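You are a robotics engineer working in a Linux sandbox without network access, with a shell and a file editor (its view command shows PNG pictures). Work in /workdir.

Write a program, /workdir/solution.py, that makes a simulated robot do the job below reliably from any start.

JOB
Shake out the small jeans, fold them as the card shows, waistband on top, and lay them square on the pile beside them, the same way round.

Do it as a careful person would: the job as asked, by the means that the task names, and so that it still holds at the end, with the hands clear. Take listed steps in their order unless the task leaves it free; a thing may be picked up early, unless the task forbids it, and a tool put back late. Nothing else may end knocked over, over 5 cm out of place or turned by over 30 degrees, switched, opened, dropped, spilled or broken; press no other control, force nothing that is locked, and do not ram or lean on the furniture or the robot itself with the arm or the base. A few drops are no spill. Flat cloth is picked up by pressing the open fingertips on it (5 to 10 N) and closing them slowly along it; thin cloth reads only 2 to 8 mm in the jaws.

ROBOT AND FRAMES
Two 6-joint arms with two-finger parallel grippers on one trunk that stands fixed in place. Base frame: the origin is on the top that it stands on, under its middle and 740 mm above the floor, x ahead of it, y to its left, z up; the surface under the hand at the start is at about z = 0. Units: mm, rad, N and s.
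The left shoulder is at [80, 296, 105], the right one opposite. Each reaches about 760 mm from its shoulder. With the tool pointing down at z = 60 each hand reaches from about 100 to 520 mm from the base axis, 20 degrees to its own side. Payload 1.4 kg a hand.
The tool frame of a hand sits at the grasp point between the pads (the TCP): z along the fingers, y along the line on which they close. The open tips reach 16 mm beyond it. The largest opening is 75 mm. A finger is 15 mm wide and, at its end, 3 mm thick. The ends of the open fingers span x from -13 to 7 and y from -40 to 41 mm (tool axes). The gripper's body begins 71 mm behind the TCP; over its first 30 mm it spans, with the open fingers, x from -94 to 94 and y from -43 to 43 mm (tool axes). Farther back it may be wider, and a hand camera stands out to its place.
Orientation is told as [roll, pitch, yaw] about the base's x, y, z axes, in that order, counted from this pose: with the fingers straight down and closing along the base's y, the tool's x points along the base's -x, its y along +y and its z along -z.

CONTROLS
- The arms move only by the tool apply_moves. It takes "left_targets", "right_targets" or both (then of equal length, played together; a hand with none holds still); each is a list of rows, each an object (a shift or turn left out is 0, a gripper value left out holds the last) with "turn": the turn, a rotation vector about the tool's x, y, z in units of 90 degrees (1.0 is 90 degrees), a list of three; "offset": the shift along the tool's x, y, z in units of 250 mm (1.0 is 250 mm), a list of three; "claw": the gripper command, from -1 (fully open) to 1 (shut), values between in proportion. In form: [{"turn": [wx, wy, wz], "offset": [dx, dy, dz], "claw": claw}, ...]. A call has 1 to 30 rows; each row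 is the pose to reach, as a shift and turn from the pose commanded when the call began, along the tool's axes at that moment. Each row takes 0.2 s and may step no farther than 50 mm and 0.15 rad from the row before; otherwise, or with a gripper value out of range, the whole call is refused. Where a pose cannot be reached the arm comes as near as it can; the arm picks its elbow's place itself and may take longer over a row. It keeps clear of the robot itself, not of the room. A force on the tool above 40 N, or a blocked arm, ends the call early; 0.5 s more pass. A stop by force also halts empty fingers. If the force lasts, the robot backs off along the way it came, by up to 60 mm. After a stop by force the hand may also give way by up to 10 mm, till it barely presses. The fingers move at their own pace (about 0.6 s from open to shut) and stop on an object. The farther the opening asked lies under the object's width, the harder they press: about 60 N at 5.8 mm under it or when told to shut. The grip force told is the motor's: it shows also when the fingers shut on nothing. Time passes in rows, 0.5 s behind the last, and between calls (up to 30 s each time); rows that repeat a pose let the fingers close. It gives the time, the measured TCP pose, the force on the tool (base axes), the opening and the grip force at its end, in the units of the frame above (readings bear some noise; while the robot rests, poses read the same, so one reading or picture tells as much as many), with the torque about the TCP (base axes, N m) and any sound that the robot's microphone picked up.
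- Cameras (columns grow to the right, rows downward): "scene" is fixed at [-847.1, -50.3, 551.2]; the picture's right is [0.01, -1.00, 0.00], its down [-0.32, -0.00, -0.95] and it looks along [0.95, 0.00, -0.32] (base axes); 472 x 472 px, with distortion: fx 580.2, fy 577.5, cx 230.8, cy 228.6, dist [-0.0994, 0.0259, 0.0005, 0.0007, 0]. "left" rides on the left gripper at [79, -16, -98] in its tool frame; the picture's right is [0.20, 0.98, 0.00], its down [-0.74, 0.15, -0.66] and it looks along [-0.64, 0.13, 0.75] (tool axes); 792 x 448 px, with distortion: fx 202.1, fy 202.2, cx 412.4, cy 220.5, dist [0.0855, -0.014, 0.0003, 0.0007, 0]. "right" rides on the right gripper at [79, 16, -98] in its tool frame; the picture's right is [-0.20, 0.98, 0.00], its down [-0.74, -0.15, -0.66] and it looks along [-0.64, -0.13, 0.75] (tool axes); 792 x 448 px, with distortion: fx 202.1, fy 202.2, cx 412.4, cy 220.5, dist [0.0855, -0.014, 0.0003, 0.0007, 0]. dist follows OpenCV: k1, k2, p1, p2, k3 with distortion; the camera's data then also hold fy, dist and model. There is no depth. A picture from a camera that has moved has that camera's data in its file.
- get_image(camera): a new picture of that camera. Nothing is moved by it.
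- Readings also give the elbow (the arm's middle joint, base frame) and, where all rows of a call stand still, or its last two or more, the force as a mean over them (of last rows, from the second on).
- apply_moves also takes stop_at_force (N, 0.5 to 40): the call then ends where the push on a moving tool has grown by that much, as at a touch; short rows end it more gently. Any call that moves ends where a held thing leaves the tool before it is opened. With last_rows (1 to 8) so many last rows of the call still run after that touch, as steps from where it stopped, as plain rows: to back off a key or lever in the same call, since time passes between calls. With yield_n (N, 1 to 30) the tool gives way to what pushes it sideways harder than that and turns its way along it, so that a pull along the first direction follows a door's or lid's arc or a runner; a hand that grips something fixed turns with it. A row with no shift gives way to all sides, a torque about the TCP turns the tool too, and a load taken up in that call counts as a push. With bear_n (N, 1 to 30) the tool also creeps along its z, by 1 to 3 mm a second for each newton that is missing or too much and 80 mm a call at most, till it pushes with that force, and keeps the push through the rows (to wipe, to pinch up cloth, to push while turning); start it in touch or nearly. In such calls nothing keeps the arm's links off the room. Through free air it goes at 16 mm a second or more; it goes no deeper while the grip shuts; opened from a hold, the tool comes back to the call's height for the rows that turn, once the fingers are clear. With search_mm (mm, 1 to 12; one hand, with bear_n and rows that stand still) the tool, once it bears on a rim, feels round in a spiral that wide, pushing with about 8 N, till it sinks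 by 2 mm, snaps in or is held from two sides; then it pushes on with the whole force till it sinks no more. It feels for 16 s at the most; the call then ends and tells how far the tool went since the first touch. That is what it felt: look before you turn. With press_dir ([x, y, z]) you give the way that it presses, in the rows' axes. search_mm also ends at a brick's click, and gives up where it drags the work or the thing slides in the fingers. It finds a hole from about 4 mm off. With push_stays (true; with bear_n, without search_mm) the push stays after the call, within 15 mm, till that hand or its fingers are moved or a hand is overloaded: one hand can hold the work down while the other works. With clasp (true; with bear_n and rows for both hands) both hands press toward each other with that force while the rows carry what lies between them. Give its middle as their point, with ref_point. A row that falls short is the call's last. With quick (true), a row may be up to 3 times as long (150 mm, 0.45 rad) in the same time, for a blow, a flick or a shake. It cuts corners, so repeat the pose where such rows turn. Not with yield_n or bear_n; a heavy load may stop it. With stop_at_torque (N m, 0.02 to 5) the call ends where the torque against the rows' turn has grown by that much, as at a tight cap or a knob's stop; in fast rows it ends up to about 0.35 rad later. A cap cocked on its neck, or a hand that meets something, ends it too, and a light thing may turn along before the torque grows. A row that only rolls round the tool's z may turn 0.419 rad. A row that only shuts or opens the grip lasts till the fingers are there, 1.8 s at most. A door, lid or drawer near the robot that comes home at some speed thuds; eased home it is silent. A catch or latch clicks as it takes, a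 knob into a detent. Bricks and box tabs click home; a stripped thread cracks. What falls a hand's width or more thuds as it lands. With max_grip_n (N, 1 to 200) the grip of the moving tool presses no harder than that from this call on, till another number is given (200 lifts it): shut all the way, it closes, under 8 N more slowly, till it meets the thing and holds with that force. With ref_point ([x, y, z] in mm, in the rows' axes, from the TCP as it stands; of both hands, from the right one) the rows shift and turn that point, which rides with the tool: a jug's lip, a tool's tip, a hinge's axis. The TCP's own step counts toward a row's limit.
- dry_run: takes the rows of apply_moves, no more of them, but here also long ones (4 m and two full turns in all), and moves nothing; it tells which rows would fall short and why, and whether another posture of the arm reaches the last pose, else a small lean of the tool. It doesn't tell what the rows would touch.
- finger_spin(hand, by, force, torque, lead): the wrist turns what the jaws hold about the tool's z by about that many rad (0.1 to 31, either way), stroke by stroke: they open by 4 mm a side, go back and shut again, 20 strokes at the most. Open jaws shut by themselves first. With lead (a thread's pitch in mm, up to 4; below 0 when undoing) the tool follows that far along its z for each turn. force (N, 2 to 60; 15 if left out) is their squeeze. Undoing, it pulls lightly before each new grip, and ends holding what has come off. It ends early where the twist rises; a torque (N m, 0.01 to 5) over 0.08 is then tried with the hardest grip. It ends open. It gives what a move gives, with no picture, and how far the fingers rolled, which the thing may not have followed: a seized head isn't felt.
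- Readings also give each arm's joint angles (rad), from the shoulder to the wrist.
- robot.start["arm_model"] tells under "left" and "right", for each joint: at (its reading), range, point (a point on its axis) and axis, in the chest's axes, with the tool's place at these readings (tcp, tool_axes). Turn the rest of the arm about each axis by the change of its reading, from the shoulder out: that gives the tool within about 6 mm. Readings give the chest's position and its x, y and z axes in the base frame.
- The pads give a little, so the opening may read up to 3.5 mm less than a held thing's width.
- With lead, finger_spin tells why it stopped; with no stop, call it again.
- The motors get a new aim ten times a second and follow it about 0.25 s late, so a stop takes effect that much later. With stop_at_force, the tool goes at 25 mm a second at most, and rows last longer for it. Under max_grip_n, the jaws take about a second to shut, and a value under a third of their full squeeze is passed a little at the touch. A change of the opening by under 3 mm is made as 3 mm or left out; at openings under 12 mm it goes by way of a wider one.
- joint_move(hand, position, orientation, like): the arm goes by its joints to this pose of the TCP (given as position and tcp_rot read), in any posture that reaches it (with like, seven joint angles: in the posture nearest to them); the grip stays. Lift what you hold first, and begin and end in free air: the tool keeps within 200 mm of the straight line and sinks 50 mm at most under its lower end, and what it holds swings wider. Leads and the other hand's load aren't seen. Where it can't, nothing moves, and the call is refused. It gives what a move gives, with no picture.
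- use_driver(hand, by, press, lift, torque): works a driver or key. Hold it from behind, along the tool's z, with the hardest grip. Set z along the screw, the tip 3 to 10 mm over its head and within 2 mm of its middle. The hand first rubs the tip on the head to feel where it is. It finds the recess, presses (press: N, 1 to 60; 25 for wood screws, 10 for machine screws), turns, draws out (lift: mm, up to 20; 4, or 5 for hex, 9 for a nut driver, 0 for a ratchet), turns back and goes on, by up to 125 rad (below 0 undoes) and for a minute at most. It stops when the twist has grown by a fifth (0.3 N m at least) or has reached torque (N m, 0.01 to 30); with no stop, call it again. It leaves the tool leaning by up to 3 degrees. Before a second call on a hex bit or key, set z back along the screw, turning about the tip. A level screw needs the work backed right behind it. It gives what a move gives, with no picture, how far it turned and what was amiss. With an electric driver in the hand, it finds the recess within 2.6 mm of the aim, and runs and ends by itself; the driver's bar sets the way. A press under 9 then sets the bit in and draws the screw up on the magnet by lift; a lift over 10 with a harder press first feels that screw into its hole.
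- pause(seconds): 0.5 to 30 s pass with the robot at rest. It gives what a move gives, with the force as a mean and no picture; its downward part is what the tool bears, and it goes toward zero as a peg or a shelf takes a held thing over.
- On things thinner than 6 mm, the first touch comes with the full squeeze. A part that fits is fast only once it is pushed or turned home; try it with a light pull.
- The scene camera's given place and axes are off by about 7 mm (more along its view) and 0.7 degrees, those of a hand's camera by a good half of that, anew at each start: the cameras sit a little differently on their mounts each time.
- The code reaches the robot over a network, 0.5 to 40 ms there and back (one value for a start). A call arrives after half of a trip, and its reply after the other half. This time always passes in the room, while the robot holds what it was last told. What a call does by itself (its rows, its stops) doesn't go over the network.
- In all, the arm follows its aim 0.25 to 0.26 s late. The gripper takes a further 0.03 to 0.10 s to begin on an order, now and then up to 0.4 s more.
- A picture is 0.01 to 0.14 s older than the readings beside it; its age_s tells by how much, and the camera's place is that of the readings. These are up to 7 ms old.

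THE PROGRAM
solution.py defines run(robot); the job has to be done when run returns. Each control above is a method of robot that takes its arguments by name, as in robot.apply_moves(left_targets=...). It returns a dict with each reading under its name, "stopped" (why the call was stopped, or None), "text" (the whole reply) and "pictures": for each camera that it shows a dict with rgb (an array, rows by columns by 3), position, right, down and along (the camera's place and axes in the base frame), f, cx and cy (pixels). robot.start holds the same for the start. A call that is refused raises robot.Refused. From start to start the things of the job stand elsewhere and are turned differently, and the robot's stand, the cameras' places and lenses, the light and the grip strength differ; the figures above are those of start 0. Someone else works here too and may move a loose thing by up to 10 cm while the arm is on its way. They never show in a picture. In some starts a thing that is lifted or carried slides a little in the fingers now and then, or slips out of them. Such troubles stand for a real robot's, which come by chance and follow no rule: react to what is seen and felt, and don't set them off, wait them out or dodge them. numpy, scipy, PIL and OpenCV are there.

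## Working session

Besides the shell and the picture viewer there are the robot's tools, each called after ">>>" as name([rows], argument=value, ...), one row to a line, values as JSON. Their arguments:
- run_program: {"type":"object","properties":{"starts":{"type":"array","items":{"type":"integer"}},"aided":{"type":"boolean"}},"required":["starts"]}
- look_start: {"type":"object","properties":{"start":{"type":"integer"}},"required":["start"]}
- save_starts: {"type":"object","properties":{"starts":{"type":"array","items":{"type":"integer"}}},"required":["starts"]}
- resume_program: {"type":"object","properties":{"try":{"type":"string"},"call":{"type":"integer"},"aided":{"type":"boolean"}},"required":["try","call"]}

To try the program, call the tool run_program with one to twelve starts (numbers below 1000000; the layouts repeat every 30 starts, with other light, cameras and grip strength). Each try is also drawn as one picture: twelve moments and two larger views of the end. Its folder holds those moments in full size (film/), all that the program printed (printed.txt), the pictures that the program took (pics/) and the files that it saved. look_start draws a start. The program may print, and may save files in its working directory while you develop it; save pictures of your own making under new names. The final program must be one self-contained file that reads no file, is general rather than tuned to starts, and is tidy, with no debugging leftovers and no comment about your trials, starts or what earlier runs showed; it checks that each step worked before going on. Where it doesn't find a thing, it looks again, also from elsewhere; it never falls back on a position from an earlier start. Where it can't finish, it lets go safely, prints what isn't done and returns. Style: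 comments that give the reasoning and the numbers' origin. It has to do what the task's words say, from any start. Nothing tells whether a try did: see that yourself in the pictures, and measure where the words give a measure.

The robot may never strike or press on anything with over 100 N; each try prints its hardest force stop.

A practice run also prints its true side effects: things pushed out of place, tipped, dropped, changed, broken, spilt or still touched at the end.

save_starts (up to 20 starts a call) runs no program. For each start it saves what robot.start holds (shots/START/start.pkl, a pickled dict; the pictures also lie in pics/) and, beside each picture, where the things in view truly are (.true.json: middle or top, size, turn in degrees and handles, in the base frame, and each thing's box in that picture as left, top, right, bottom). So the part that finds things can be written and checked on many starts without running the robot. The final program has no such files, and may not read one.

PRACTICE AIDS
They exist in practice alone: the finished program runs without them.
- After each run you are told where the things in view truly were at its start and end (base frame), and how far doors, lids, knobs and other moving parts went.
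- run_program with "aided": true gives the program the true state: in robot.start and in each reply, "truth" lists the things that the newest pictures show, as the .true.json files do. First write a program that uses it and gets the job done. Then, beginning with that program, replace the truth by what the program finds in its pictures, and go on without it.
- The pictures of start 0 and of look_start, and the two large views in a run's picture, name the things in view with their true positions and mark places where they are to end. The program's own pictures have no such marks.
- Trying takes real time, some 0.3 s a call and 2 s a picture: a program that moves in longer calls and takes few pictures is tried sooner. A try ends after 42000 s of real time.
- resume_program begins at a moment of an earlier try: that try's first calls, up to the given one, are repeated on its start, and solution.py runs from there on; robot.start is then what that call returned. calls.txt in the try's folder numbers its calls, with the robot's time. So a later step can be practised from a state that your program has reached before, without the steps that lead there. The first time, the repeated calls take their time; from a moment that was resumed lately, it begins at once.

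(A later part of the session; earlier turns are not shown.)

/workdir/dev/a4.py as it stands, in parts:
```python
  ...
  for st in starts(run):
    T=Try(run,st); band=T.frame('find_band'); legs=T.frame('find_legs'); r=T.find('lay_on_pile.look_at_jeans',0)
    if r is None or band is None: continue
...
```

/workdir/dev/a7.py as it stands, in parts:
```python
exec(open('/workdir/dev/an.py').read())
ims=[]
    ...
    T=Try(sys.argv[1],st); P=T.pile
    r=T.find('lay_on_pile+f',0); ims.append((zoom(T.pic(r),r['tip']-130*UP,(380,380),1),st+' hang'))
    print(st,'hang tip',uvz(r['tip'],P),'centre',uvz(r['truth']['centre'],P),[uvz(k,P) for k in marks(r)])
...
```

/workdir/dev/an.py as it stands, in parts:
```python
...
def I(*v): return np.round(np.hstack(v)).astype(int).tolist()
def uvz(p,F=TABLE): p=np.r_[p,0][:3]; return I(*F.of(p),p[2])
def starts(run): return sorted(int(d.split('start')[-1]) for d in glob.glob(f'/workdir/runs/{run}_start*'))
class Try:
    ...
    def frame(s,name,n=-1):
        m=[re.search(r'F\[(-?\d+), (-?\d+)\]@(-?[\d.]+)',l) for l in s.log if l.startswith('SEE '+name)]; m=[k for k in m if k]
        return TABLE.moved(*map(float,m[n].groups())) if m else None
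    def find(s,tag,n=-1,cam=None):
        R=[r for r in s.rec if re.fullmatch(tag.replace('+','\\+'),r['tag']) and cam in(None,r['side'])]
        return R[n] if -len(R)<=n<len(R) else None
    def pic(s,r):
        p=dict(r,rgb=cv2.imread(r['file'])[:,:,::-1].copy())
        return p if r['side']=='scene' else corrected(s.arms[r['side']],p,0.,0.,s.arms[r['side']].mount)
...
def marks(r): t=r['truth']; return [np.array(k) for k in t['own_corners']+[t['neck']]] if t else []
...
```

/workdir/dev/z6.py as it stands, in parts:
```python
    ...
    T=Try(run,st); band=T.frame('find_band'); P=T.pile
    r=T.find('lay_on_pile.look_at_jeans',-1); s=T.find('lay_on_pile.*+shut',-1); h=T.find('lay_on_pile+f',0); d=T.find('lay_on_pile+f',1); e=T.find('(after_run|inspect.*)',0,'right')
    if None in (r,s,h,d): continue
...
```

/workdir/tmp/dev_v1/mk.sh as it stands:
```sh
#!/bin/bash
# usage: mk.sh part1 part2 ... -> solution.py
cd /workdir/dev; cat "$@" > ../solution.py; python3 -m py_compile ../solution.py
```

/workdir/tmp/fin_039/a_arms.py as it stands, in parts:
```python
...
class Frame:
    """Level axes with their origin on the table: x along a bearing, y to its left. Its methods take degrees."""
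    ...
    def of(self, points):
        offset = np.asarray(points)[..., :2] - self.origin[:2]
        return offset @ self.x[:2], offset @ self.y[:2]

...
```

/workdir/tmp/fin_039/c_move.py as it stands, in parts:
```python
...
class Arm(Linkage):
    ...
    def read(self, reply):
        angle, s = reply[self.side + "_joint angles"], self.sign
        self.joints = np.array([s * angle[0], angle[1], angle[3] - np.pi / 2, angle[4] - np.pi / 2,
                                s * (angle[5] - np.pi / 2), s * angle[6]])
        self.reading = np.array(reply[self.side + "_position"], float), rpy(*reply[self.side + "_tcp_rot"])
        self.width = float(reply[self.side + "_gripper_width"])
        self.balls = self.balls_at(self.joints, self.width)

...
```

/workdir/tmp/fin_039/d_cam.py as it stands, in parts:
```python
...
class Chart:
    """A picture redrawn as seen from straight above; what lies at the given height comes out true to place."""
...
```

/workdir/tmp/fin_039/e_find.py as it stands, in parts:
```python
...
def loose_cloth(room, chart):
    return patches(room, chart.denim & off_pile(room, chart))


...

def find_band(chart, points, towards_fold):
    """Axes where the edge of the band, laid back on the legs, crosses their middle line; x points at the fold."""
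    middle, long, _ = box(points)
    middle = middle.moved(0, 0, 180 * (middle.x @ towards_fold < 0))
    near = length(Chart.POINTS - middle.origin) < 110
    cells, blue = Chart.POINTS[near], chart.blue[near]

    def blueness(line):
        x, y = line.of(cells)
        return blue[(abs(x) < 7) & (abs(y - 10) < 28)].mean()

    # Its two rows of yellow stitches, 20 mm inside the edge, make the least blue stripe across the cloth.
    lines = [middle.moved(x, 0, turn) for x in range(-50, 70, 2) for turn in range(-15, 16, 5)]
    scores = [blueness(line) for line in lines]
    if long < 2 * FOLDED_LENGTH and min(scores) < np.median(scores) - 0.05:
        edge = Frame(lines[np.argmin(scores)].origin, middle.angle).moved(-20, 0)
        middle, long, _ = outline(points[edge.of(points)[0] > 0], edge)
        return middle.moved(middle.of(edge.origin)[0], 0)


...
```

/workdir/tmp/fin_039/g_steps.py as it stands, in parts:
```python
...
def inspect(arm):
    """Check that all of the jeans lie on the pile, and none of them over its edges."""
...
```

View /workdir/tmp/a.png

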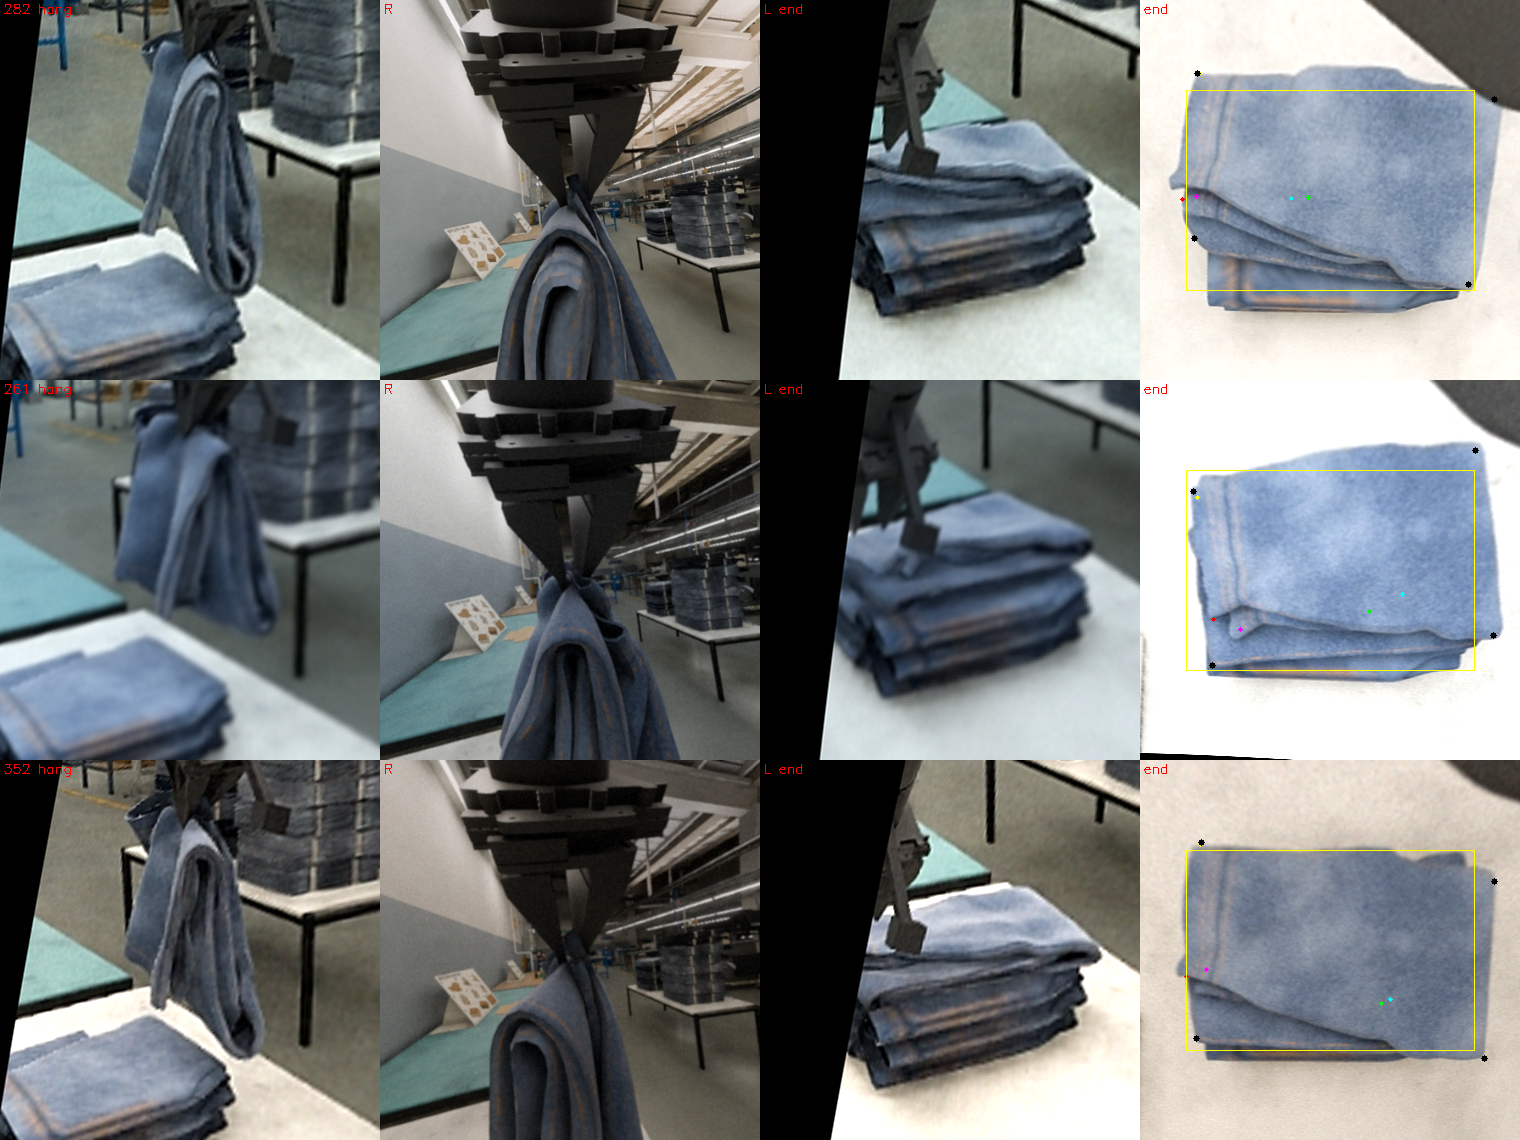

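```bash
cd /workdir; cat > dev/a8.py <<'E'
# a8.py RUNS: where both ends of the packet lie, before the pinch (band frame, rel. pinch) and on the pile
exec(open('/workdir/dev/an.py').read())
def ends(pts,F):
    x,y=F.of(pts); lo,hi=np.percentile(x,[.3,99.7]); o=[]
    for a,b in ((lo+15,lo+70),(hi-70,hi-15)): o+=list(np.percentile(y[(x>a)&(x<b)],[1,99]))
    return lo,hi,o
f=lambda v:''.join('%5d'%k for k in I(v))
print('  st | fold state: foldmid bandmid len | lean pinch hang | hang: com-tip y | end: foldmid bandmid  wfold wband xfold xband edgeF edgeB | com x y z | hemA x y hemB x y')
for run in sys.argv[1:]:
  for st in starts(run):
    T=Try(run,st); band=T.frame('find_band'); P=T.pile
    r=T.find('lay_on_pile.look_at_jeans',-1); s=T.find('lay_on_pile.*+shut',-1); h=T.find('lay_on_pile+f',0); e=T.find('(after_run|inspect.*)',0,'right')
    if None in (r,s,h,e) or not e['truth']: continue
    lean=lambda r:np.degrees(np.arcsin(abs(r['turn'][2,0])))
    F=Frame(s['tip'],band.angle+np.pi); pts=max(loose_cloth(T.room,Chart(T.pic(r),15.)),key=len); lo,hi,o=ends(pts[band.of(pts)[0]>0],F)
    c=np.array(P.of(np.array(e['truth']['corners']))).T; c=c[np.argsort(c[:,0])]; a,b=c[:2][np.argsort(c[:2,1])],c[2:][np.argsort(c[2:,1])]
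    ed=lambda a:np.degrees(np.arctan2(a[0,0]-a[1,0],a[1,1]-a[0,1]))
    print('%4d'%st,'|',f([np.mean(o[:2]),np.mean(o[2:]),hi-lo]),'|',f([lean(s),lean(h)]),'|',f([P.of(np.array(h['truth']['centre']))[1]-P.of(h['tip'])[1]]),'|',f([a[:,1].mean(),b[:,1].mean(),np.ptp(a[:,1]),np.ptp(b[:,1]),a[:,0].mean(),b[:,0].mean(),ed(a),ed(b)]),'|',f(uvz(e['truth']['centre'],P)),'|',f([*P.of(marks(e)[0]),*P.of(marks(e)[1])]))
E
python3 dev/a8.py 037 039
```

```text
  st | fold state: foldmid bandmid len | lean pinch hang | hang: com-tip y | end: foldmid bandmid  wfold wband xfold xband edgeF edgeB | com x y z | hemA x y hemB x y
  27 |     9    9  230 |    33   43 |   -11 |     2   10  170  124 -106  122   -7    2 |    14   -7   95 |   -27   27  -34   23
  32 |     0    0  232 |    39   45 |    -4 |    11  -11  177  141 -105  119   -3   -3 |    18   -6   95 |    -4   31  -16   54
  83 |     0    0  231 |    19   40 |   -21 |   -40   -2  167  129  -99  131   10   12 |    21  -22   93 |   -33   25  -33   -1
 105 |    -1    0  250 |    36   45 |    -3 |   -11   -2  142  132 -121  126    3    7 |    17   -8   94 |    -4   36    9   29
 134 |     3    1  237 |    38   44 |    -1 |     0    2  151  134 -128  115    3    3 |     4    1   93 |    -6   34  -15   43
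 153 |     3   -1  215 |    19   40 |   -20 |   -18   15  158  139 -105   98    9   13 |     8   -5   96 |   -36   46  -71   42
 200 |     4    2  214 |    39   49 |   -10 |    -9   -6  197  138 -116   89    3   -7 |    -3   -6   98 |   -52   23  -39   19
 210 |    -6   -7  202 |    23   40 |   -12 |     6    5  175  130 -122   98    2    8 |    -6    3   95 |   -36   47  -65   57
 261 |     6   -1  229 |    19   41 |   -26 |   -24    0  164  117 -115  127    3    6 |    13  -16   94 |   -16   40  -15   -4
 282 |    -2   -1  228 |    19   46 |   -23 |   -16   -7  180  135 -117  105    5    8 |     0  -14   95 |   -22   35  -45   43
 305 |    -2   -6  216 |    38   44 |    -8 |     7  -12  163  135 -118   92   -4   -9 |    -4    1   96 |   -39   57  -54   52
 352 |     4    5  228 |    31   42 |    -4 |   -11   -1  148  137 -115  117    4    4 |    10   -6   94 |   -30   25  -42   25
  32 |     2    0  233 |    39   45 |     1 |     5   -8  173  150 -112  118   -4   -2 |    10   -1   93 |   -28   48  -18   63
  83 |    -1   -1  224 |    31   42 |   -10 |    -1  -12  166  135 -107  111   -8   -1 |     3  -10   94 |   -44   41  -56   22
 153 |     2    2  239 |    39   47 |     4 |    15  -13  162  138 -117  121   -7   -7 |     9    2   93 |   -16   48  -22   43
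 174 |     7    7  230 |    40   46 |     4 |    16  -20  148  117 -121  118   -5   -6 |     5    2   94 |   -15   45  -32   28
 210 |     0    0  226 |    38   43 |     5 |    11   -6  150  148 -124  103   -5    0 |     4    1   94 |     2   54  -27   38
 229 |    -1   -2  231 |    38   46 |    -6 |    -6   -3  167  141 -122  117    0    2 |     6   -5   92 |   -16   35  -29   39
 261 |     3    4  227 |    39   48 |    -9 |   -22    6  148  133 -120  104    4    7 |    -2  -11   96 |   -31   33  -58   18
 282 |     7    6  242 |    39   50 |    -1 |     0  -19  148  124 -117  104   -8    1 |    11  -13   98 |    17    6   31    7
 341 |     3    2  221 |    39   47 |     1 |    -8    6  161  138 -107  116   -1   12 |     8    1   94 |   -43   71  -56   64
 352 |     8    7  228 |    40   45 |     8 |    14   -2  142  146 -123  109   -2    1 |     2    4   94 |   -41   42  -48   40
```

```bash
cd /workdir && wc -l fin/* && cat fin/g_steps.py
```

```text
  189 fin/a_arms.py
  167 fin/b_plan.py
  126 fin/c_move.py
  192 fin/d_cam.py
  176 fin/e_find.py
   76 fin/f_grip.py
  459 fin/g_steps.py
 1385 total
# ------------------------------------------------------------------ step 1: looking round
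# Postures (see Q_LOW) from which the cameras see the table from 40 cm up, well over the card. They differ in
# every wrist joint, as the calibration needs. The right hand's second one looks down on the table's right end.
RIGHT_VIEWS = [(-0.35, -0.4, 0, -0.22, -0.25, 1.9), (-0.67, 0.48, -0.82, -0.52, -0.63, 1.45),
               (0.19, -0.37, 0.19, -0.15, -0.62, 0.25), (0.5, -0.4, 0, -0.22, -0.25, 1.9)]
LEFT_VIEWS = [(-0.6, -0.4, 0, -0.22, 0.25, -1.9), (-1.15, -0.4, 0, -0.22, 0.25, -1.9),
              (-1.2, -0.37, 0.19, -0.15, 0.62, -0.25), (-1.25, -0.45, 0, -0.22, -0.25, 1.9)]
LEFT_RAISED = np.array([-0.05, -0.45, -0.2, -0.2, 0, -0.2])
LEFT_WATCHING = (-1.05, -0.57, -0.01, -0.29, 0.05, 2.0)         # beside the card, looking along its foot
LEFT_ASIDE = (-0.58, -0.66, 0.14, -0.34, -0.35, 1.95)           # 9 cm farther off, out of the hanging jeans' way


def leave_wall(left):
    """The left hand starts between the wall and the card's end: it backs out, wrist first, before it rises."""
    out = left.reach(left.tip + TABLE.at(-80, -20, 20), wrist_angles(left.joints) - [0.15, 0, 0])
    try:
        left.follow([np.clip(out, Q_LOW, Q_HIGH), LEFT_RAISED])
    except Trouble:     # it brushed the wall
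        left.follow([left.shifted(left.joints, TABLE.at(-30, -40, 20)), LEFT_RAISED])


def calibrated_views(arm, views, known=()):
    pics = [arm.first_picture]
    for nudge in (0.0, 0.1):
        for view in views:
            arm.go(np.array(view) + nudge * np.array([1, 0, -1, 0, 1, 0]))
            pics.append(arm.picture())
        fitted = calibrate(arm, pics, known)
        if fitted is not None:
            return fitted[1:]
    raise Trouble("the %s hand's camera could not be calibrated" % arm.side)


def survey(left, right):
    """Calibrate both hands and find the card and the pile. Returns the points of the heap."""
    room = right.room
    leave_wall(left)
    near = calibrated_views(right, RIGHT_VIEWS)
    right.go(RIGHT_VIEWS[0])
    pics = near + calibrated_views(left, LEFT_VIEWS, near)
    room.card = find_card(pics) or look_for(right, TABLE.area((150, 600), (250, 350), 130),
                                            lambda pic: find_card(pics + [pic]), "the card")
    left.go(LEFT_WATCHING)

    def sort_out(pic):
        pieces = cloth_in(room, near + [pic])
        if len(pieces) > 1:
            place = pieces[0].mean(0)
            room.pile = find_pile(room, pic, place, pile_top(near, place))
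        return max(pieces[1:], key=len) if room.pile else None

    heap = sort_out(near.pop(1))
    return look_for(right, TABLE.area((300, 800), (-150, 150), 0), sort_out, "the pile") if heap is None else heap


def watch(left):
    """A picture of the working place, from the left hand."""
    left.go(LEFT_WATCHING)
    return left.picture()


def look_at_jeans(arm, points, height, read):
    """A new chart of the jeans that were last seen at these points, their points now, and what read makes of both."""
    def find(pic):
        chart = Chart(pic, height)
        pieces = loose_cloth(arm.room, chart)
        found = read(chart, max(pieces, key=len)) if pieces else None
        return found and (chart, max(pieces, key=len), found)

    middle, long, wide = box(points)
    return look_for(arm, middle.area((-long / 2, long / 2), (-wide / 2, wide / 2), 10), find, "the pair of jeans")


# ------------------------------------------------------------------ step 2: shaking out
def work_axes(room, needed=630):
    """The table's axes, shifted to the left if the pile leaves less than the needed stretch of x free."""
    return TABLE.moved(np.clip(TABLE.of(room.pile.middle.origin)[0] - room.pile.width / 2 - needed, -50, 0), 0)


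def hanging(room, x, y, z, towards, rise, weights=(3, 1, 1), slack=6):
    """A knot for the hand that holds one corner of the band, with the jaws one over the other."""
    return Knot(work_axes(room).at(x, y, z), TABLE.pointing(towards, rise, 90), weights, slack)


NIP = 22
ALOFT = (140, 85, 670, 95, 10, 2)       # by a corner, the jeans hang 625 mm long, and the arm sags 25 mm


def peel(arm, heap):
    """One leg lies folded across the waistband: take it by its tip and lay it back, away from the band.

    Returns where the band's corner should then lie. The distances are those of jeans dropped in this way.
    """
    for _ in range(3):
        chart, heap, axes = look_at_jeans(arm, heap, 8.0, lambda chart, points: heap_axes(points))
        tip = Frame(outermost(heap, 0.41 * axes.x - 0.91 * axes.y, 6), axes.angle)
        # The leg unfolds at 110 degrees, but the arm's base may stand there. 255 mm out it is still slack.
        ends = [axes.moved(25, 10, 110 + off).at(255, 0) for off in sorted(range(-60, 61, 3), key=abs)]
        over, end = axes.at(42, 18), max(ends, key=lambda place: min(length(place - arm.base), 178))
        swing = np.clip(np.degrees(bearing(end - arm.base) - bearing(over - arm.base)), -70, 70)
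        back = [Knot(place + z * UP, axes.closing(k * swing), (0.6, 0.1, 0.2), slack) for place, z, k, slack in
                ((over, 300, 0, 10), ((over + end) / 2, 220, 0.5, 15), (end, 85, 1, 10), (end, 150, 1, 15))]
        way = pinch(arm, Grip(tip.moved(-40, 53), 6, FULL_OPEN, 0, 0, FULL_OPEN, 7, np.eye(3)), chart, back)
        if way is not None and arm.width > 1.5:
            arm.follow(way[:-1], 40)
            let_go(arm, way[-1:], 50, 45)
            return axes.moved(-22, -80, -10)
        if way is not None:
            let_go(arm, way[:2], 50)
    raise Trouble("the upper leg could not be gripped")


def take_corner(arm, corner):
    """Nip the waistband's free corner, where it is folded at the side seam, and hang the jeans from it."""
    def find(pic):
        chart = Chart(pic, 8.0)
        found = find_corner(nearest(loose_cloth(room, chart), corner.origin), corner, (15, 85), 15, 35)
        return found and (chart, found)

    room = arm.room
    aloft = hanging(room, *ALOFT)
    for bite in (NIP, NIP + 3, NIP + 6):       # a deeper bite holds more surely, but puckers the band
        chart, corner = look_for(arm, corner.area((-40, 180), (-30, 90), 5), find, "the waistband")
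        turn = np.degrees(corner.angle - TABLE.angle)
        up = [hanging(room, *work_axes(room).of(corner.origin + k * (aloft.tip - corner.origin)), z, towards, rise, 0.4, 11)
              for k, z, towards, rise in ((0.25, 178, turn, -65), (0.65, 455, (turn + 95) / 2, -15))]
        way = pinch(arm, Grip(corner.moved(bite, 14, 180), 4, bite + 24, 1.5, 15, 5.6, 6, HALF_TURN), chart, up + [aloft])
        if way is not None and arm.width > 1.5:
            return arm.follow(way)
        if way is not None:
            let_go(arm, way[:2], 40)
    raise Trouble("the waistband could not be gripped")


# ------------------------------------------------------------------ step 3: leg on leg
# Two ways to lay the waist out, as knots (see hanging). The jeans are drawn along the table till the band's lower corner,
# 200 mm under the hand, meets it; the hand then draws the band towards the robot, so that this corner trails out flat.
LAYS = [[(220, 115, 480, 110, -10), (380, 130, 350, 110, -45), (520, 130, 235, 120, -70), (505, 20, 170, 120, -70),
         (480, -80, 110, 105, -60), (470, -170, 35, 90, -50)],
        [(200, 105, 480, 60, -10), (350, 120, 340, 50, -50), (480, 135, 200, 60, -80), (430, 40, 150, 70, -75),
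         (420, -70, 110, 80, -60), (470, -170, 35, 90, -50)]]
BACK_ALOFT = [(430, -20, 250, 90, -50, 0.5, 10), (300, 60, 480, 85, -10, 0.5, 10), ALOFT]


def free_corner(room, pic):
    """The band's far corner after a lay, unless it is tucked under: then the outline is blunt there."""
    axes = work_axes(room)
    points = nearest(loose_cloth(room, Chart(pic, 9.0)), axes.at(350, 0))
    points = points[abs(axes.of(points)[0] - 460) < 130]
    if len(points):
        corner = outermost(points, axes.moved(0, 0, 45).x, 2)
        return corner if opening_angle(points, corner) < 118 else None


def spread(arm, lay):
    """Shake the jeans and lay their waist out flat, keeping hold. Returns the place of the band's other corner."""
    room = arm.room
    shake(arm)
    way = arm.plan([hanging(room, *k, 0.5, 11) for k in lay[:2]] + [hanging(room, *k) for k in lay[2:-1]]
                   + [hanging(room, *lay[-1], (10, 2, 2), 3)])
    arm.follow(way[:3], 38)
    arm.follow(way[3:], 32)
    check_hold(arm)
    return free_corner(room, watch(arm.other))


def side_seam(room, pic, guess):
    """The band's lower corner in a picture from just above it, as axes: x down the side seam, y along the band."""
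    chart = Chart(pic, 8.0)
    points = Chart.POINTS[ndimage.binary_opening((chart.blue > 0.14) & (chart.light > 0.2), iterations=2) & off_pile(room, chart)]
    near = points[length(points - guess.origin) < 55]
    if len(near) < 30:
        return guess
    guess = Frame(outermost(near, guess.moved(0, 0, -135).x, 3), guess.angle)
    seam = find_corner(points, guess, (8, 50), 12, 22)
    return seam if seam and abs(seam.angle - guess.angle) < 0.5 else guess


PIN = 19
BOTH_HALVES = 3.5       # half of the band, two layers, reads 3 mm in the jaws; both halves read 4 or more


def join_corners(arm, corner):
    """Lay the held corner on the other one and grip both. Tells whether the jaws hold both.

    Let go, the fold would spring back. So one finger keeps it pinned while the other reaches past the lower corner.
    """
    # As the band is folded over, the lower corner rolls outward by some 25 mm: keep looking at it on the way.
    start = arm.here.tip * [1, 1, 0]
    seam = Frame(corner + TABLE.at(0, 25), bearing(corner - start) + np.radians(85))
    for arc in (((0.15, 75, -25, (8, 0.3, 0.3), 5), (0.55, 105, 0, (8, 0.3, 0.3), 5)),
                ((0.8, 85, 0, (8, 0.3, 0.3), 4), (0.94, 55, 0, (20, 2, 2), 2)), ((0.98, 52, 0, (20, 2, 2), 2),)):
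        spot = seam.moved(22, PIN, -85)
        arm.follow(arm.plan([Knot(start + k * (spot.origin - start) + z * UP, TABLE.closing(95 - 20 * k, -tilt), *how)
                             for k, z, tilt, *how in arc]), 30)
        seam = side_seam(arm.room, arm.picture(), seam)
    grip = Grip(seam.moved(22, PIN, -85), 8, 48, 6, 22, 11, 6, np.eye(3))
    wide = np.r_[np.arange(16, grip.opening - 3, 9.0), grip.opening]
    reach = [(w, jaws(grip, w - 3, tilt=tilt)) for w, tilt in zip(wide, np.linspace(-3, -9, len(wide)))]
    reach += [(grip.opening, jaws(grip, grip.opening, tilt=tilt)) for tilt in (0, None)]
    openings, knots = zip(*reach, *closing(grip))
    q = steer(arm, [jaws(grip, 4, tilt=0), *knots, *lifting(grip)], arm.aim)
    above = arm.shifted(q[0], 24 * UP)
    arm.play(arm.paced([above], 20) + [above])
    pressed = q[1:-2] + touch_down(arm, q[0], grip.force)
    stroke(arm, pressed[:len(reach)], openings, grip.force)
    stroke(arm, pressed[len(reach):], openings[len(reach):], grip.force)
    arm.follow([q[-2:]])
    check_hold(arm)
    return arm.width > BOTH_HALVES


def holding(frame, x, y, z, towards, rise, roll=0, weights=(1, 3, 1), slack=3):
    return Knot(frame.at(x, y, z), frame.pointing(towards, rise, roll), weights, slack)


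HOIST = [(445, 130, 400, 75, -10, 0, 0.5, 12), (325, 135, 620, 95, 22, 0, 0.5, 10), (16, 150, 665, 140, 28)]


def hoist(arm):
    """Hang the jeans by the joined corners, so that leg falls on leg. Tells whether both corners stayed in the jaws."""
    arm.other.go(LEFT_ASIDE)
    # The hand first leans away from the pile, so that the wrist unwinds the right way round.
    away = Knot(arm.here.tip + TABLE.at(-30, -8, 100), TABLE.closing(85, -15) @ turn_about(1, np.radians(-27)), 0.5, 8)
    arm.follow(arm.plan([away] + [holding(TABLE, *k) for k in HOIST]))
    check_hold(arm)
    return arm.width > BOTH_HALVES


def flat(frame, x, y, z, towards=90, rise=0, roll=0, weights=3, slack=3):
    """A knot for the hand that holds the band flat. The angles are the band's; the fingers cross it at 15 degrees."""
    return Knot(frame.at(x, y, z), frame.pointing(towards, rise, roll) @ turn_about(1, np.radians(-15)), weights, slack)


MEETING, MEETING_HEIGHT = TABLE.moved(118, 118, 127), 305.0
LEFT_IN = [(70, 45, -15), (20, -8, -8), (16, -32, -5), (24, -57, -5), (45, -43, -28), (58, -21, -52)]
RIGHT_IN = [(0, 0, 0, 5, -25), (14, 10, -28, 24, -10), (43, 10, -40, 24, -10), (43, 0, -40, 20, -12), (43, 0, -20, 5, -45)]
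TO_MEETING = [(30, 150, 600, 140, 20), (150, 140, 530, 140, 10), (250, 130, 400, 140, -5), (200, 120, 320, 155, -15)]


def grip_flat(right, left):
    """Held by its very corner, the band droops and curls. The left hand holds it while the right one takes half of it."""
    band, z = MEETING, MEETING_HEIGHT
    right.follow(right.plan([holding(TABLE, *k, 0, 1, 8) for k in TO_MEETING] + [holding(band, 0, 0, z, 50, -15, 0, 8, 1)]))
    right.settle()
    way = plan(left, [holding(band, x, 0, z + up, 180, rise, 0, 60, 1) for x, up, rise in LEFT_IN])
    left.play(left.way_to(way[0][-1], FULL_OPEN))
    trim = left.settle()
    left.follow(way[1:4], 25, (trim, trim))
    left.squeeze(0)
    held = left.width > BOTH_HALVES
    if held:
        left.follow(way[4:], 25, (trim, trim))
        way = right.plan([flat(band, x, y, z + up, towards, 5, roll, 20, 1) for x, y, up, towards, roll in RIGHT_IN])
        right.follow(way[:1], 30)
        trim = right.settle(1)
        right.squeeze(FULL_OPEN)
        right.follow(way[1:4], 20, (trim, trim))
        right.squeeze(0)
        if right.width > 12:        # a finger is 15 mm wide: the jaws have caught one of the left hand's
            right.play([(right.aim, 45), right.shifted(right.aim, -6 * band.x - 8 * UP)])
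            right.squeeze(0)
    left.squeeze(45)
    left.follow(left.plan([holding(band, 130, 0, z + 70, 180, -40, 0, 1, 5)]))
    if held:
        right.follow(way[4:])
    left.go(LEFT_ASIDE)
    check_hold(right)
    return held


def halve(arm):
    """Fold the waist side seam on side seam; the hand ends up holding both halves of the band, flat."""
    for lay in 3 * LAYS:
        corner = spread(arm, lay)
        joined = corner is not None and join_corners(arm, corner)
        if joined and hoist(arm) and grip_flat(arm, arm.other):
            return
        arm.follow(arm.plan([hanging(arm.room, *k) for k in BACK_ALOFT[-1 if joined else 0:]]))
    raise Trouble("the corners of the waistband could not be joined")


# ------------------------------------------------------------------ step 4: the first fold of three
def lane_in(room):
    """Axes for drawing the jeans out: from beside the mast, past the card, to where the fold will lie, short of the pile."""
    axes = work_axes(room, 570)
    clear = -room.card.foot.of(axes.at(430, 0))[1]
    middle = np.clip(clear - 88, 108, 150)
    start, band = axes.at(26, min(middle + 30, 150)), axes.at(300, middle)
    axes = Frame(start, bearing(band - start))
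    return axes, min(axes.of(room.pile.middle.origin)[0] - room.pile.width / 2 - 75, 515)


RAISE = [(0.8, 400, 90, -10, -25, 0.5, 12), (0.5, 620, 90, 5, -45, 0.5, 10), (0, 650, 85, 9, -45, 10)]
DRAG = [(0.01, 590, 85, 5, -45), (0.3, 555, 85, 3, -45), (0.4, 520, 85, 0, -40), (0.58, 450, 90, 0, -30),
        (0.8, 355, 90, 0, -20), (0.95, 260, 90, 0, -15), (1, 195, 90, 0, -15)]
FOLD_BACK = [(480, 92, 145, 90, 0, -20), (415, 100, 150, 90, -5, -35), (338, 112, 135, 90, -12, -55), (276, 124, 100, 90, -18, -78),
             (251, 121, 70, 90, -22, -90, 3, 1.5), (239, 106, 46, 90, -28, -90, 3, 1.5), (235, 86, 28, 90, -32, -90, 3, 1.5)]


PINCH_ROOM = 285


def find_legs(room, pic, lane):
    """The corner of the hems at the side seam, as axes along the legs, and how wide both legs lie together."""
    points = nearest(loose_cloth(room, Chart(pic, 6.0)), lane.at(200, -45))
    x, y = lane.of(points)
    if len(points):
        hem = np.percentile(x, 0.5)
        legs = find_corner(points, lane.moved(hem, np.percentile(y[x < hem + 200], 5)), (20, 200), 100, 45)
        if legs is not None:
            x, y = legs.of(points)
            return legs, np.ptp(np.percentile(y[x < 200], [0.3, 99.7]))
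    return None, np.inf


def wanted_shift(room, legs):
    """How much nearer the card the legs should lie: the last pinch needs room before the arm's base."""
    needed = (PINCH_ROOM + 15 - legs.at(180, 80)[0]) / legs.y[0]
    x, y = room.card.foot.of(legs.at([0, 180, 400], [110, 160, 155]))       # the far edge, once the waist is laid back
    return min(max(needed, 0), -y[abs(x) < room.card.half].max(initial=-60))


def draw_out(arm):
    """Hang the halved jeans, shake them, and draw them out along the lane, hems first, till leg lies on leg."""
    def along_lane(path):
        return arm.plan([flat(lane, share * run, shift, *rest) for share, *rest in path])

    (lane, run), shift = lane_in(arm.room), 0.0
    arm.follow(along_lane(RAISE[-1:]))
    for leeway in (0, 0, 3, 8, 14, 24):
        shake(arm)
        way = along_lane(DRAG)
        trim = arm.settle(1)
        arm.follow(way, 36, (trim, 0.5 * trim))
        check_hold(arm)
        legs, width = find_legs(arm.room, watch(arm.other), lane)
        if width < 148 + leeway:        # one leg is 120 mm wide at the knee
            before, shift = shift, np.clip(shift + wanted_shift(arm.room, legs), -25, 55)
            if abs(shift - before) < 16 + 3 * leeway:
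                return legs, 0.5 * trim
        arm.other.go(LEFT_ASIDE)
        arm.follow(along_lane(RAISE))
    raise Trouble("the legs would not lie on each other")


def fold_waist_back(arm, legs, trim):
    """Lay the waist back over the legs and let go of it."""
    way = arm.plan([flat(legs, *k) for k in FOLD_BACK])
    arm.follow(way[:4], 32, (trim, 0.4 * trim))
    arm.follow(way[4:], 25, (0.4 * trim, 0.3 * trim))
    check_hold(arm)
    let_go(arm, arm.plan(backing_off(arm.here)), 26)


# ------------------------------------------------------------------ step 5: the second fold, onto the pile
BITE = 35
ONTO_PILE = [(-215, 1, 245, 0), (-200, 1, 185, 15), (-138, 0.7, 135, 25), (-63, 0.3, 95, 40), (-18, 0.1, 55, 55), (0, 0, 22, 60)]


def over_pile(arm):
    """A picture from above the pile. The calibration has seen this posture, so it is truer than any other."""
    arm.play(arm.way_to(RIGHT_VIEWS[1], PEEK, 140.0))
    return arm.picture()


def look_at_pile(arm):
    def find(pic):
        return find_pile(arm.room, pic, pile.middle.origin, pile.top)

    pile = arm.room.pile
    return find(over_pile(arm)) or look_for(arm, pile.middle.area((-150, 150), (-125, 125), pile.top), find, "the pile")


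def lay_on_pile(arm, legs):
    """Pinch the band with the legs under it, and lay the packet on the pile, fold first; the hems tuck under."""
    room = arm.room
    pile = room.pile = look_at_pile(arm)
    points = legs.area((0, 420), (0, 170), 0)
    for bite in (BITE, BITE + 5, BITE + 10):
        chart, points, band = look_at_jeans(arm, points, 20.0, lambda chart, points: find_band(chart, points, legs.x))
        spot = band.moved(bite, 0, 180)
        # The hand must lean to reach the pile, but within 30 cm of the arm's base its camera would then meet that.
        leaning = np.interp(band.origin[0], (PINCH_ROOM - 30, PINCH_ROOM - 5), (20, 40))
        lean, swing = turn_about(1, -np.radians(leaning)), 1.1 * (40 - leaning)
        end = pile.middle.moved((band.of(points)[0].max() - bite) / 2 + 12, 3)
        turn = (np.degrees(end.angle - spot.angle) + 180) % 360 - 180
        knots = [Knot(spot.at(x, 0, z), spot.closing(k * turn, -tilt) @ lean, weights, 6) for x, z, k, tilt, weights in
                 ((-47, 130, 0, 20, (1, 4, 1)), (-142, 225, 0.15, 0, (1, 4, 1)), (-222, 325, 0.5, 0, (0.3, 2, 0.3)))]
        knots += [Knot(end.at(x, k * swing, pile.top + 8 + z), end.closing(0, -tilt) @ lean,
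                       *(((1, 4, 1), 2) if z > 60 else (3, 1.5))) for x, k, z, tilt in ONTO_PILE]
        way = pinch(arm, Grip(spot, 20, FULL_OPEN, 12, 15, 22, 9, lean), chart, knots + backing_off(knots[-1]))
        if way is not None and arm.width > 9.5:
            arm.follow(way[:6], 32)
            check_hold(arm)
            trim = arm.settle(1)
            arm.follow(way[6:-3], 24, (trim, 0.3 * trim))
            return let_go(arm, way[-3:], 42, 25)
        if way is not None:
            let_go(arm, way[:2], 60)
    raise Trouble("the folded jeans could not be gripped")


PATS = [(-35, -55), (-80, -45), (-80, 45), (-30, 0), (30, -45), (98, -45), (98, 25)]


def smooth_down(arm):
    """Pat down the fold, which stands open in a loop, and the band's ends, which the pinch has lifted."""
    pile = arm.room.pile
    turn = pile.middle.closing(0) @ turn_about(1, np.radians(-35))
    way = plan(arm, [Knot(pile.middle.at(x, y, pile.top + z), turn, 0.5, 1) for x, y in PATS for z in (85, 30, 85)])
    arm.play(arm.way_to(way[0][-1], 25, pile.top + 70))
    for over, down, up in zip(way[::3], way[1::3], way[2::3]):
        arm.play(arm.paced([over]) + [over[-1], (over[-1] + down[-1]) / 2, down[-1]] + [arm.pressing(down[-1], 6)] * 3
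                 + [down[-1], up[-1]])


def inspect(arm):
    """Check that all of the jeans lie on the pile, and none of them over its edges."""
    room, pile = arm.room, arm.room.pile
    chart = Chart(over_pile(arm), pile.top + 28)       # half way up the packet
    x, y = pile.middle.of(nearest(patches(room, chart.denim), pile.middle.origin))
    over = np.percentile(np.maximum(abs(x) - pile.length / 2, abs(y) - pile.width / 2), 99.9) if len(x) else np.inf
    if over > 15:
        raise Trouble("the jeans stick out from the pile by %.0f mm" % over)


# ------------------------------------------------------------------ the job
def give_up(left, right):
    """Lower what the right hand holds to the table, let go, and draw both hands clear."""
    def put_down():
        if right.opening < 1 and right.width > 1.2 and right.tip[2] > 130:
            right.follow(right.plan([Knot(TABLE.at(330, 50, 90), TABLE.pointing(90, -50), 0.2, 15)]), 30)

    for step in (lambda: left.squeeze(45), lambda: left.go(LEFT_ASIDE), put_down, lambda: right.squeeze(45),
                 lambda: right.follow(right.plan(backing_off(right.here))), lambda: right.go(RIGHT_VIEWS[0])):
        try:
            step()
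        except (Trouble, right.robot.Refused) as trouble:
            print("While letting go:", trouble)


def run(robot):
    room = Room()
    left, right = Arm(robot, room, "left"), Arm(robot, room, "right")
    left.other, right.other = right, left
    to_do = ["shaken out", "folded", "laid square on the pile"]
    try:
        take_corner(right, peel(right, survey(left, right)))
        to_do.pop(0)
        halve(right)
        legs, trim = draw_out(right)
        fold_waist_back(right, legs, trim)
        lay_on_pile(right, legs)
        to_do.pop(0)
        inspect(right)
    except (Trouble, robot.Refused) as trouble:
        print("Not done: the jeans are not %s; %s." % (", nor ".join(to_do), trouble))
        give_up(left, right)
```

```bash
cd /workdir && cat dev/a6.py && cat dev/mk.sh && cat dev/tail.py && cat dev/x12.py
```

```text
exec(open('/workdir/dev/an.py').read())
def new(room, pic, lane):
    points = nearest(loose_cloth(room, Chart(pic, 6.0)), lane.at(200, -45))
    if not len(points): return None, np.inf
    legs, marks = lane, np.arange(70, 270, 10)
    for _ in range(2):
        legs = legs.moved(np.percentile(legs.of(points)[0], 0.2), 0)
        x, y = legs.of(points)
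        slope, offset = np.polyfit(marks, [y[abs(x - mark) < 3].min(initial=y.max()) for mark in marks], 1)
        legs = legs.moved(0, offset, np.degrees(np.arctan(slope)))
    x, y = legs.of(points)
    return legs, np.ptp(np.percentile(y[x < 200], [0.3, 99.7]))
for run in sys.argv[1:]:
  for st in starts(run):
    T=Try(run,st); lane=lane_in(T.room)[0]
    for n in range(2):
        r=T.find('draw_out',n,'left')
        if r is None: continue
        p=T.pic(r); (a,w),(b,v)=find_legs(T.room,p,lane),new(T.room,p,lane)
        print(run,st,n,'w %.0f %.0f'%(w,v),a and I(*a.of(b.at(200,0)),np.degrees(b.angle-a.angle)),'hemA',I(*b.of(marks(r)[0])),'ang %.0f'%np.degrees(b.angle-lane.angle))
#!/bin/bash
# usage: mk.sh [dev parts] -> solution.py from fin/*.py and the dev parts
cd /workdir; cat fin/*.py > solution.py; for f in "$@"; do cat dev/$f.py >> solution.py; done; python3 -m py_compile solution.py


# ================================================================== development only
import os, sys, time, pickle, traceback
T0=time.time(); LOG=open('log.txt','w'); REC=[]; ARMS={}; STATE={'t':0,'cpu':time.process_time()}
START=int(os.getcwd().split('start')[-1].split('_')[0]); N=START//30%12
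def log(*a): print(*a,file=LOG,flush=True)
STEPS='survey peel take_corner spread join_corners halve hoist grip_flat draw_out fold_waist_back lay_on_pile smooth_down inspect after_run give_up run'.split()
def where():
    f=sys._getframe(1); names=[]
    while f:
        names.append(f.f_code.co_name); f=f.f_back
    k=min(names.index(s) for s in STEPS if s in names)
    sub=[n for n in names[:k] if n in('shake','stroke','let_go','touch_down','pinch','look_at_jeans','look_at_pile','sighted','look_for')]
    return names[k]+('.'+sub[-1 if 'look' in sub[0] else 0] if sub else '')
def I(*v): return np.round(np.hstack(v)).astype(int).tolist()
def uvz(p,F=TABLE): p=np.r_[p,0][:3]; return I(*F.of(p),p[2])
def show(v):
    if isinstance(v,Frame): return 'F%s@%.0f'%(uvz(v.origin)[:2],np.degrees(v.angle-TABLE.angle))
    if isinstance(v,np.ndarray): return str(uvz(v)) if v.shape==(3,) else 'pts%d'%(len(v)*4)
    if isinstance(v,tuple): return '('+' '.join(map(show,v))+')'
    return '%.3g'%v if isinstance(v,(float,int,np.number)) else str(v) if v is None else type(v).__name__
def dump():
    pickle.dump((REC,{s:(a.bias,a.shift,a.mount) for s,a in ARMS.items()}),open('rec.pkl','wb'))
class Spy:
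    def __init__(s,robot): s.r=robot; s.start=robot.start; s.Refused=robot.Refused
    def apply_moves(s,**k):
        cpu=time.process_time()-STATE['cpu']; r=s.r.apply_moves(**k); STATE.update(last=r,cpu=time.process_time(),used=cpu); return r
    def get_image(s,camera,extra=''):
        r=s.r.get_image(camera=camera); T=r.get('truth') or []; t=([t for t in T if t['name']=='small jeans'] or [None])[0]; R=ARMS['right']; tag=where()+extra
        REC.append(dict(r['pictures'][camera],rgb=None,side=camera,joints=ARMS[camera].joints if camera in ARMS else None,tag=tag,truth=t,pile=[k for k in T if k['name'].startswith('folded')],tip=R.tip,width=R.width,turn=R.pose_at(R.joints)[1]))
        log('PIC',len(REC)-1,tag,camera,'tip',uvz(R.tip),'w',R.width,*([[uvz(k) for k in t['own_corners']+[t['neck']]],'top',t['top_z']] if t else [])); dump()
        return r
def snap(extra,*cams):
    for c in cams or ('left',): ARMS['right'].robot.get_image(c,'+'+extra)
def wrap(owner,name,after):
    f=owner[name] if isinstance(owner,dict) else getattr(owner,name)
    def g(*a,**k):
        r=f(*a,**k); v=after(r,*a,**k); return r if v is None else v[0]
    owner.__setitem__(name,g) if isinstance(owner,dict) else setattr(owner,name,g)
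G=globals()
wrap(Arm,'__init__',lambda r,a,*_:ARMS.__setitem__(a.side,a))
_send=Arm.send
def send(a,rows,quick):
    try: return _send(a,rows,quick)
    finally:
        L=STATE['last']; log('  move',where(),a.side[0],len(rows),'t',L['t'],'cpu %.1f'%STATE['used'],'wall',round(time.time()-T0),'tip',uvz(a.tip),'err',I(np.array(uvz(a.tip))-uvz(a.tip_at(rows[-1,:6]))),'F',I(L[a.side+'_force']),'w',a.width,L['stopped'] or '',*[l for l in L['text'].split('\n') if 'reach' in l or 'sound' in l or 'heard' in l])
Arm.send=send
def planned(way,arm,knots,start=None):
    q=np.array([l[-1] for l in way]); R=arm.pose_at(q)[1]
    log('  plan',where(),'gap',I(arm.room.clearance(arm,np.vstack(way),12.).min()),'tip',I(length(arm.tip_at(q)-[k.tip for k in knots])),'turn',['/'.join(map(str,I(np.degrees(np.arccos(np.clip((r*k.turn).sum(0),-1,1)))))) for r,k in zip(R,knots)])
wrap(G,'plan',planned)
for n in 'find_card find_pile pile_top heap_axes find_corner opening_angle changed free_corner find_legs lane_in outermost find_band'.split()+G.get('MORE',[]):
    if n in G: wrap(G,n,lambda r,*a,n=n,**k:log('SEE',n,show(r)))
wrap(G,'calibrate',lambda r,a,*_:log('CAL',a.side,r is not None,np.degrees(a.bias).round(1),a.shift.round(1)))
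wrap(G,'stroke',lambda r,a,q,w,f:(log('HELD',where(),a.width),snap('shut','right'))[2:] or None)
wrap(G,'shake',lambda r,a:snap('hang','left','scene'))
wrap(Arm,'follow',lambda r,a,*_,**k:snap('f') if a.side=='right' else None)
wrap(G,'let_go',lambda r,*a:snap('free'))
_run=run
def run(robot):
    try:
        _run(Spy(robot))
        if 'after_run' in G: after_run()
    except Exception:
        log(traceback.format_exc()); print('crash',traceback.format_exc().split('\n')[-2])
    dump()


wrap(Arm,'squeeze',lambda r,a,w:(log('SQ',a.side,w,a.width),snap('sq','left','right') if a.side=='right' else None)[3:] or None)
wrap(G,'wanted_shift',lambda r,*a:log('SEE wanted_shift',show(r)))
wrap(Arm,'settle',lambda r,a,*_:snap('over','right') if where()=='lay_on_pile' else None)
def after_run():
    log('END',REC[-1]['truth']); a=ARMS['right']
    if REC[-1]['tag']!='inspect': return
    wrap(Arm,'play',lambda r,*a:snap('up') if where()=='smooth_down' else None); smooth_down(a); over_pile(a); log('END',REC[-1]['truth'])
_inspect=inspect
def inspect(a):
    try: _inspect(a)
    except Trouble as t: print(t)
```

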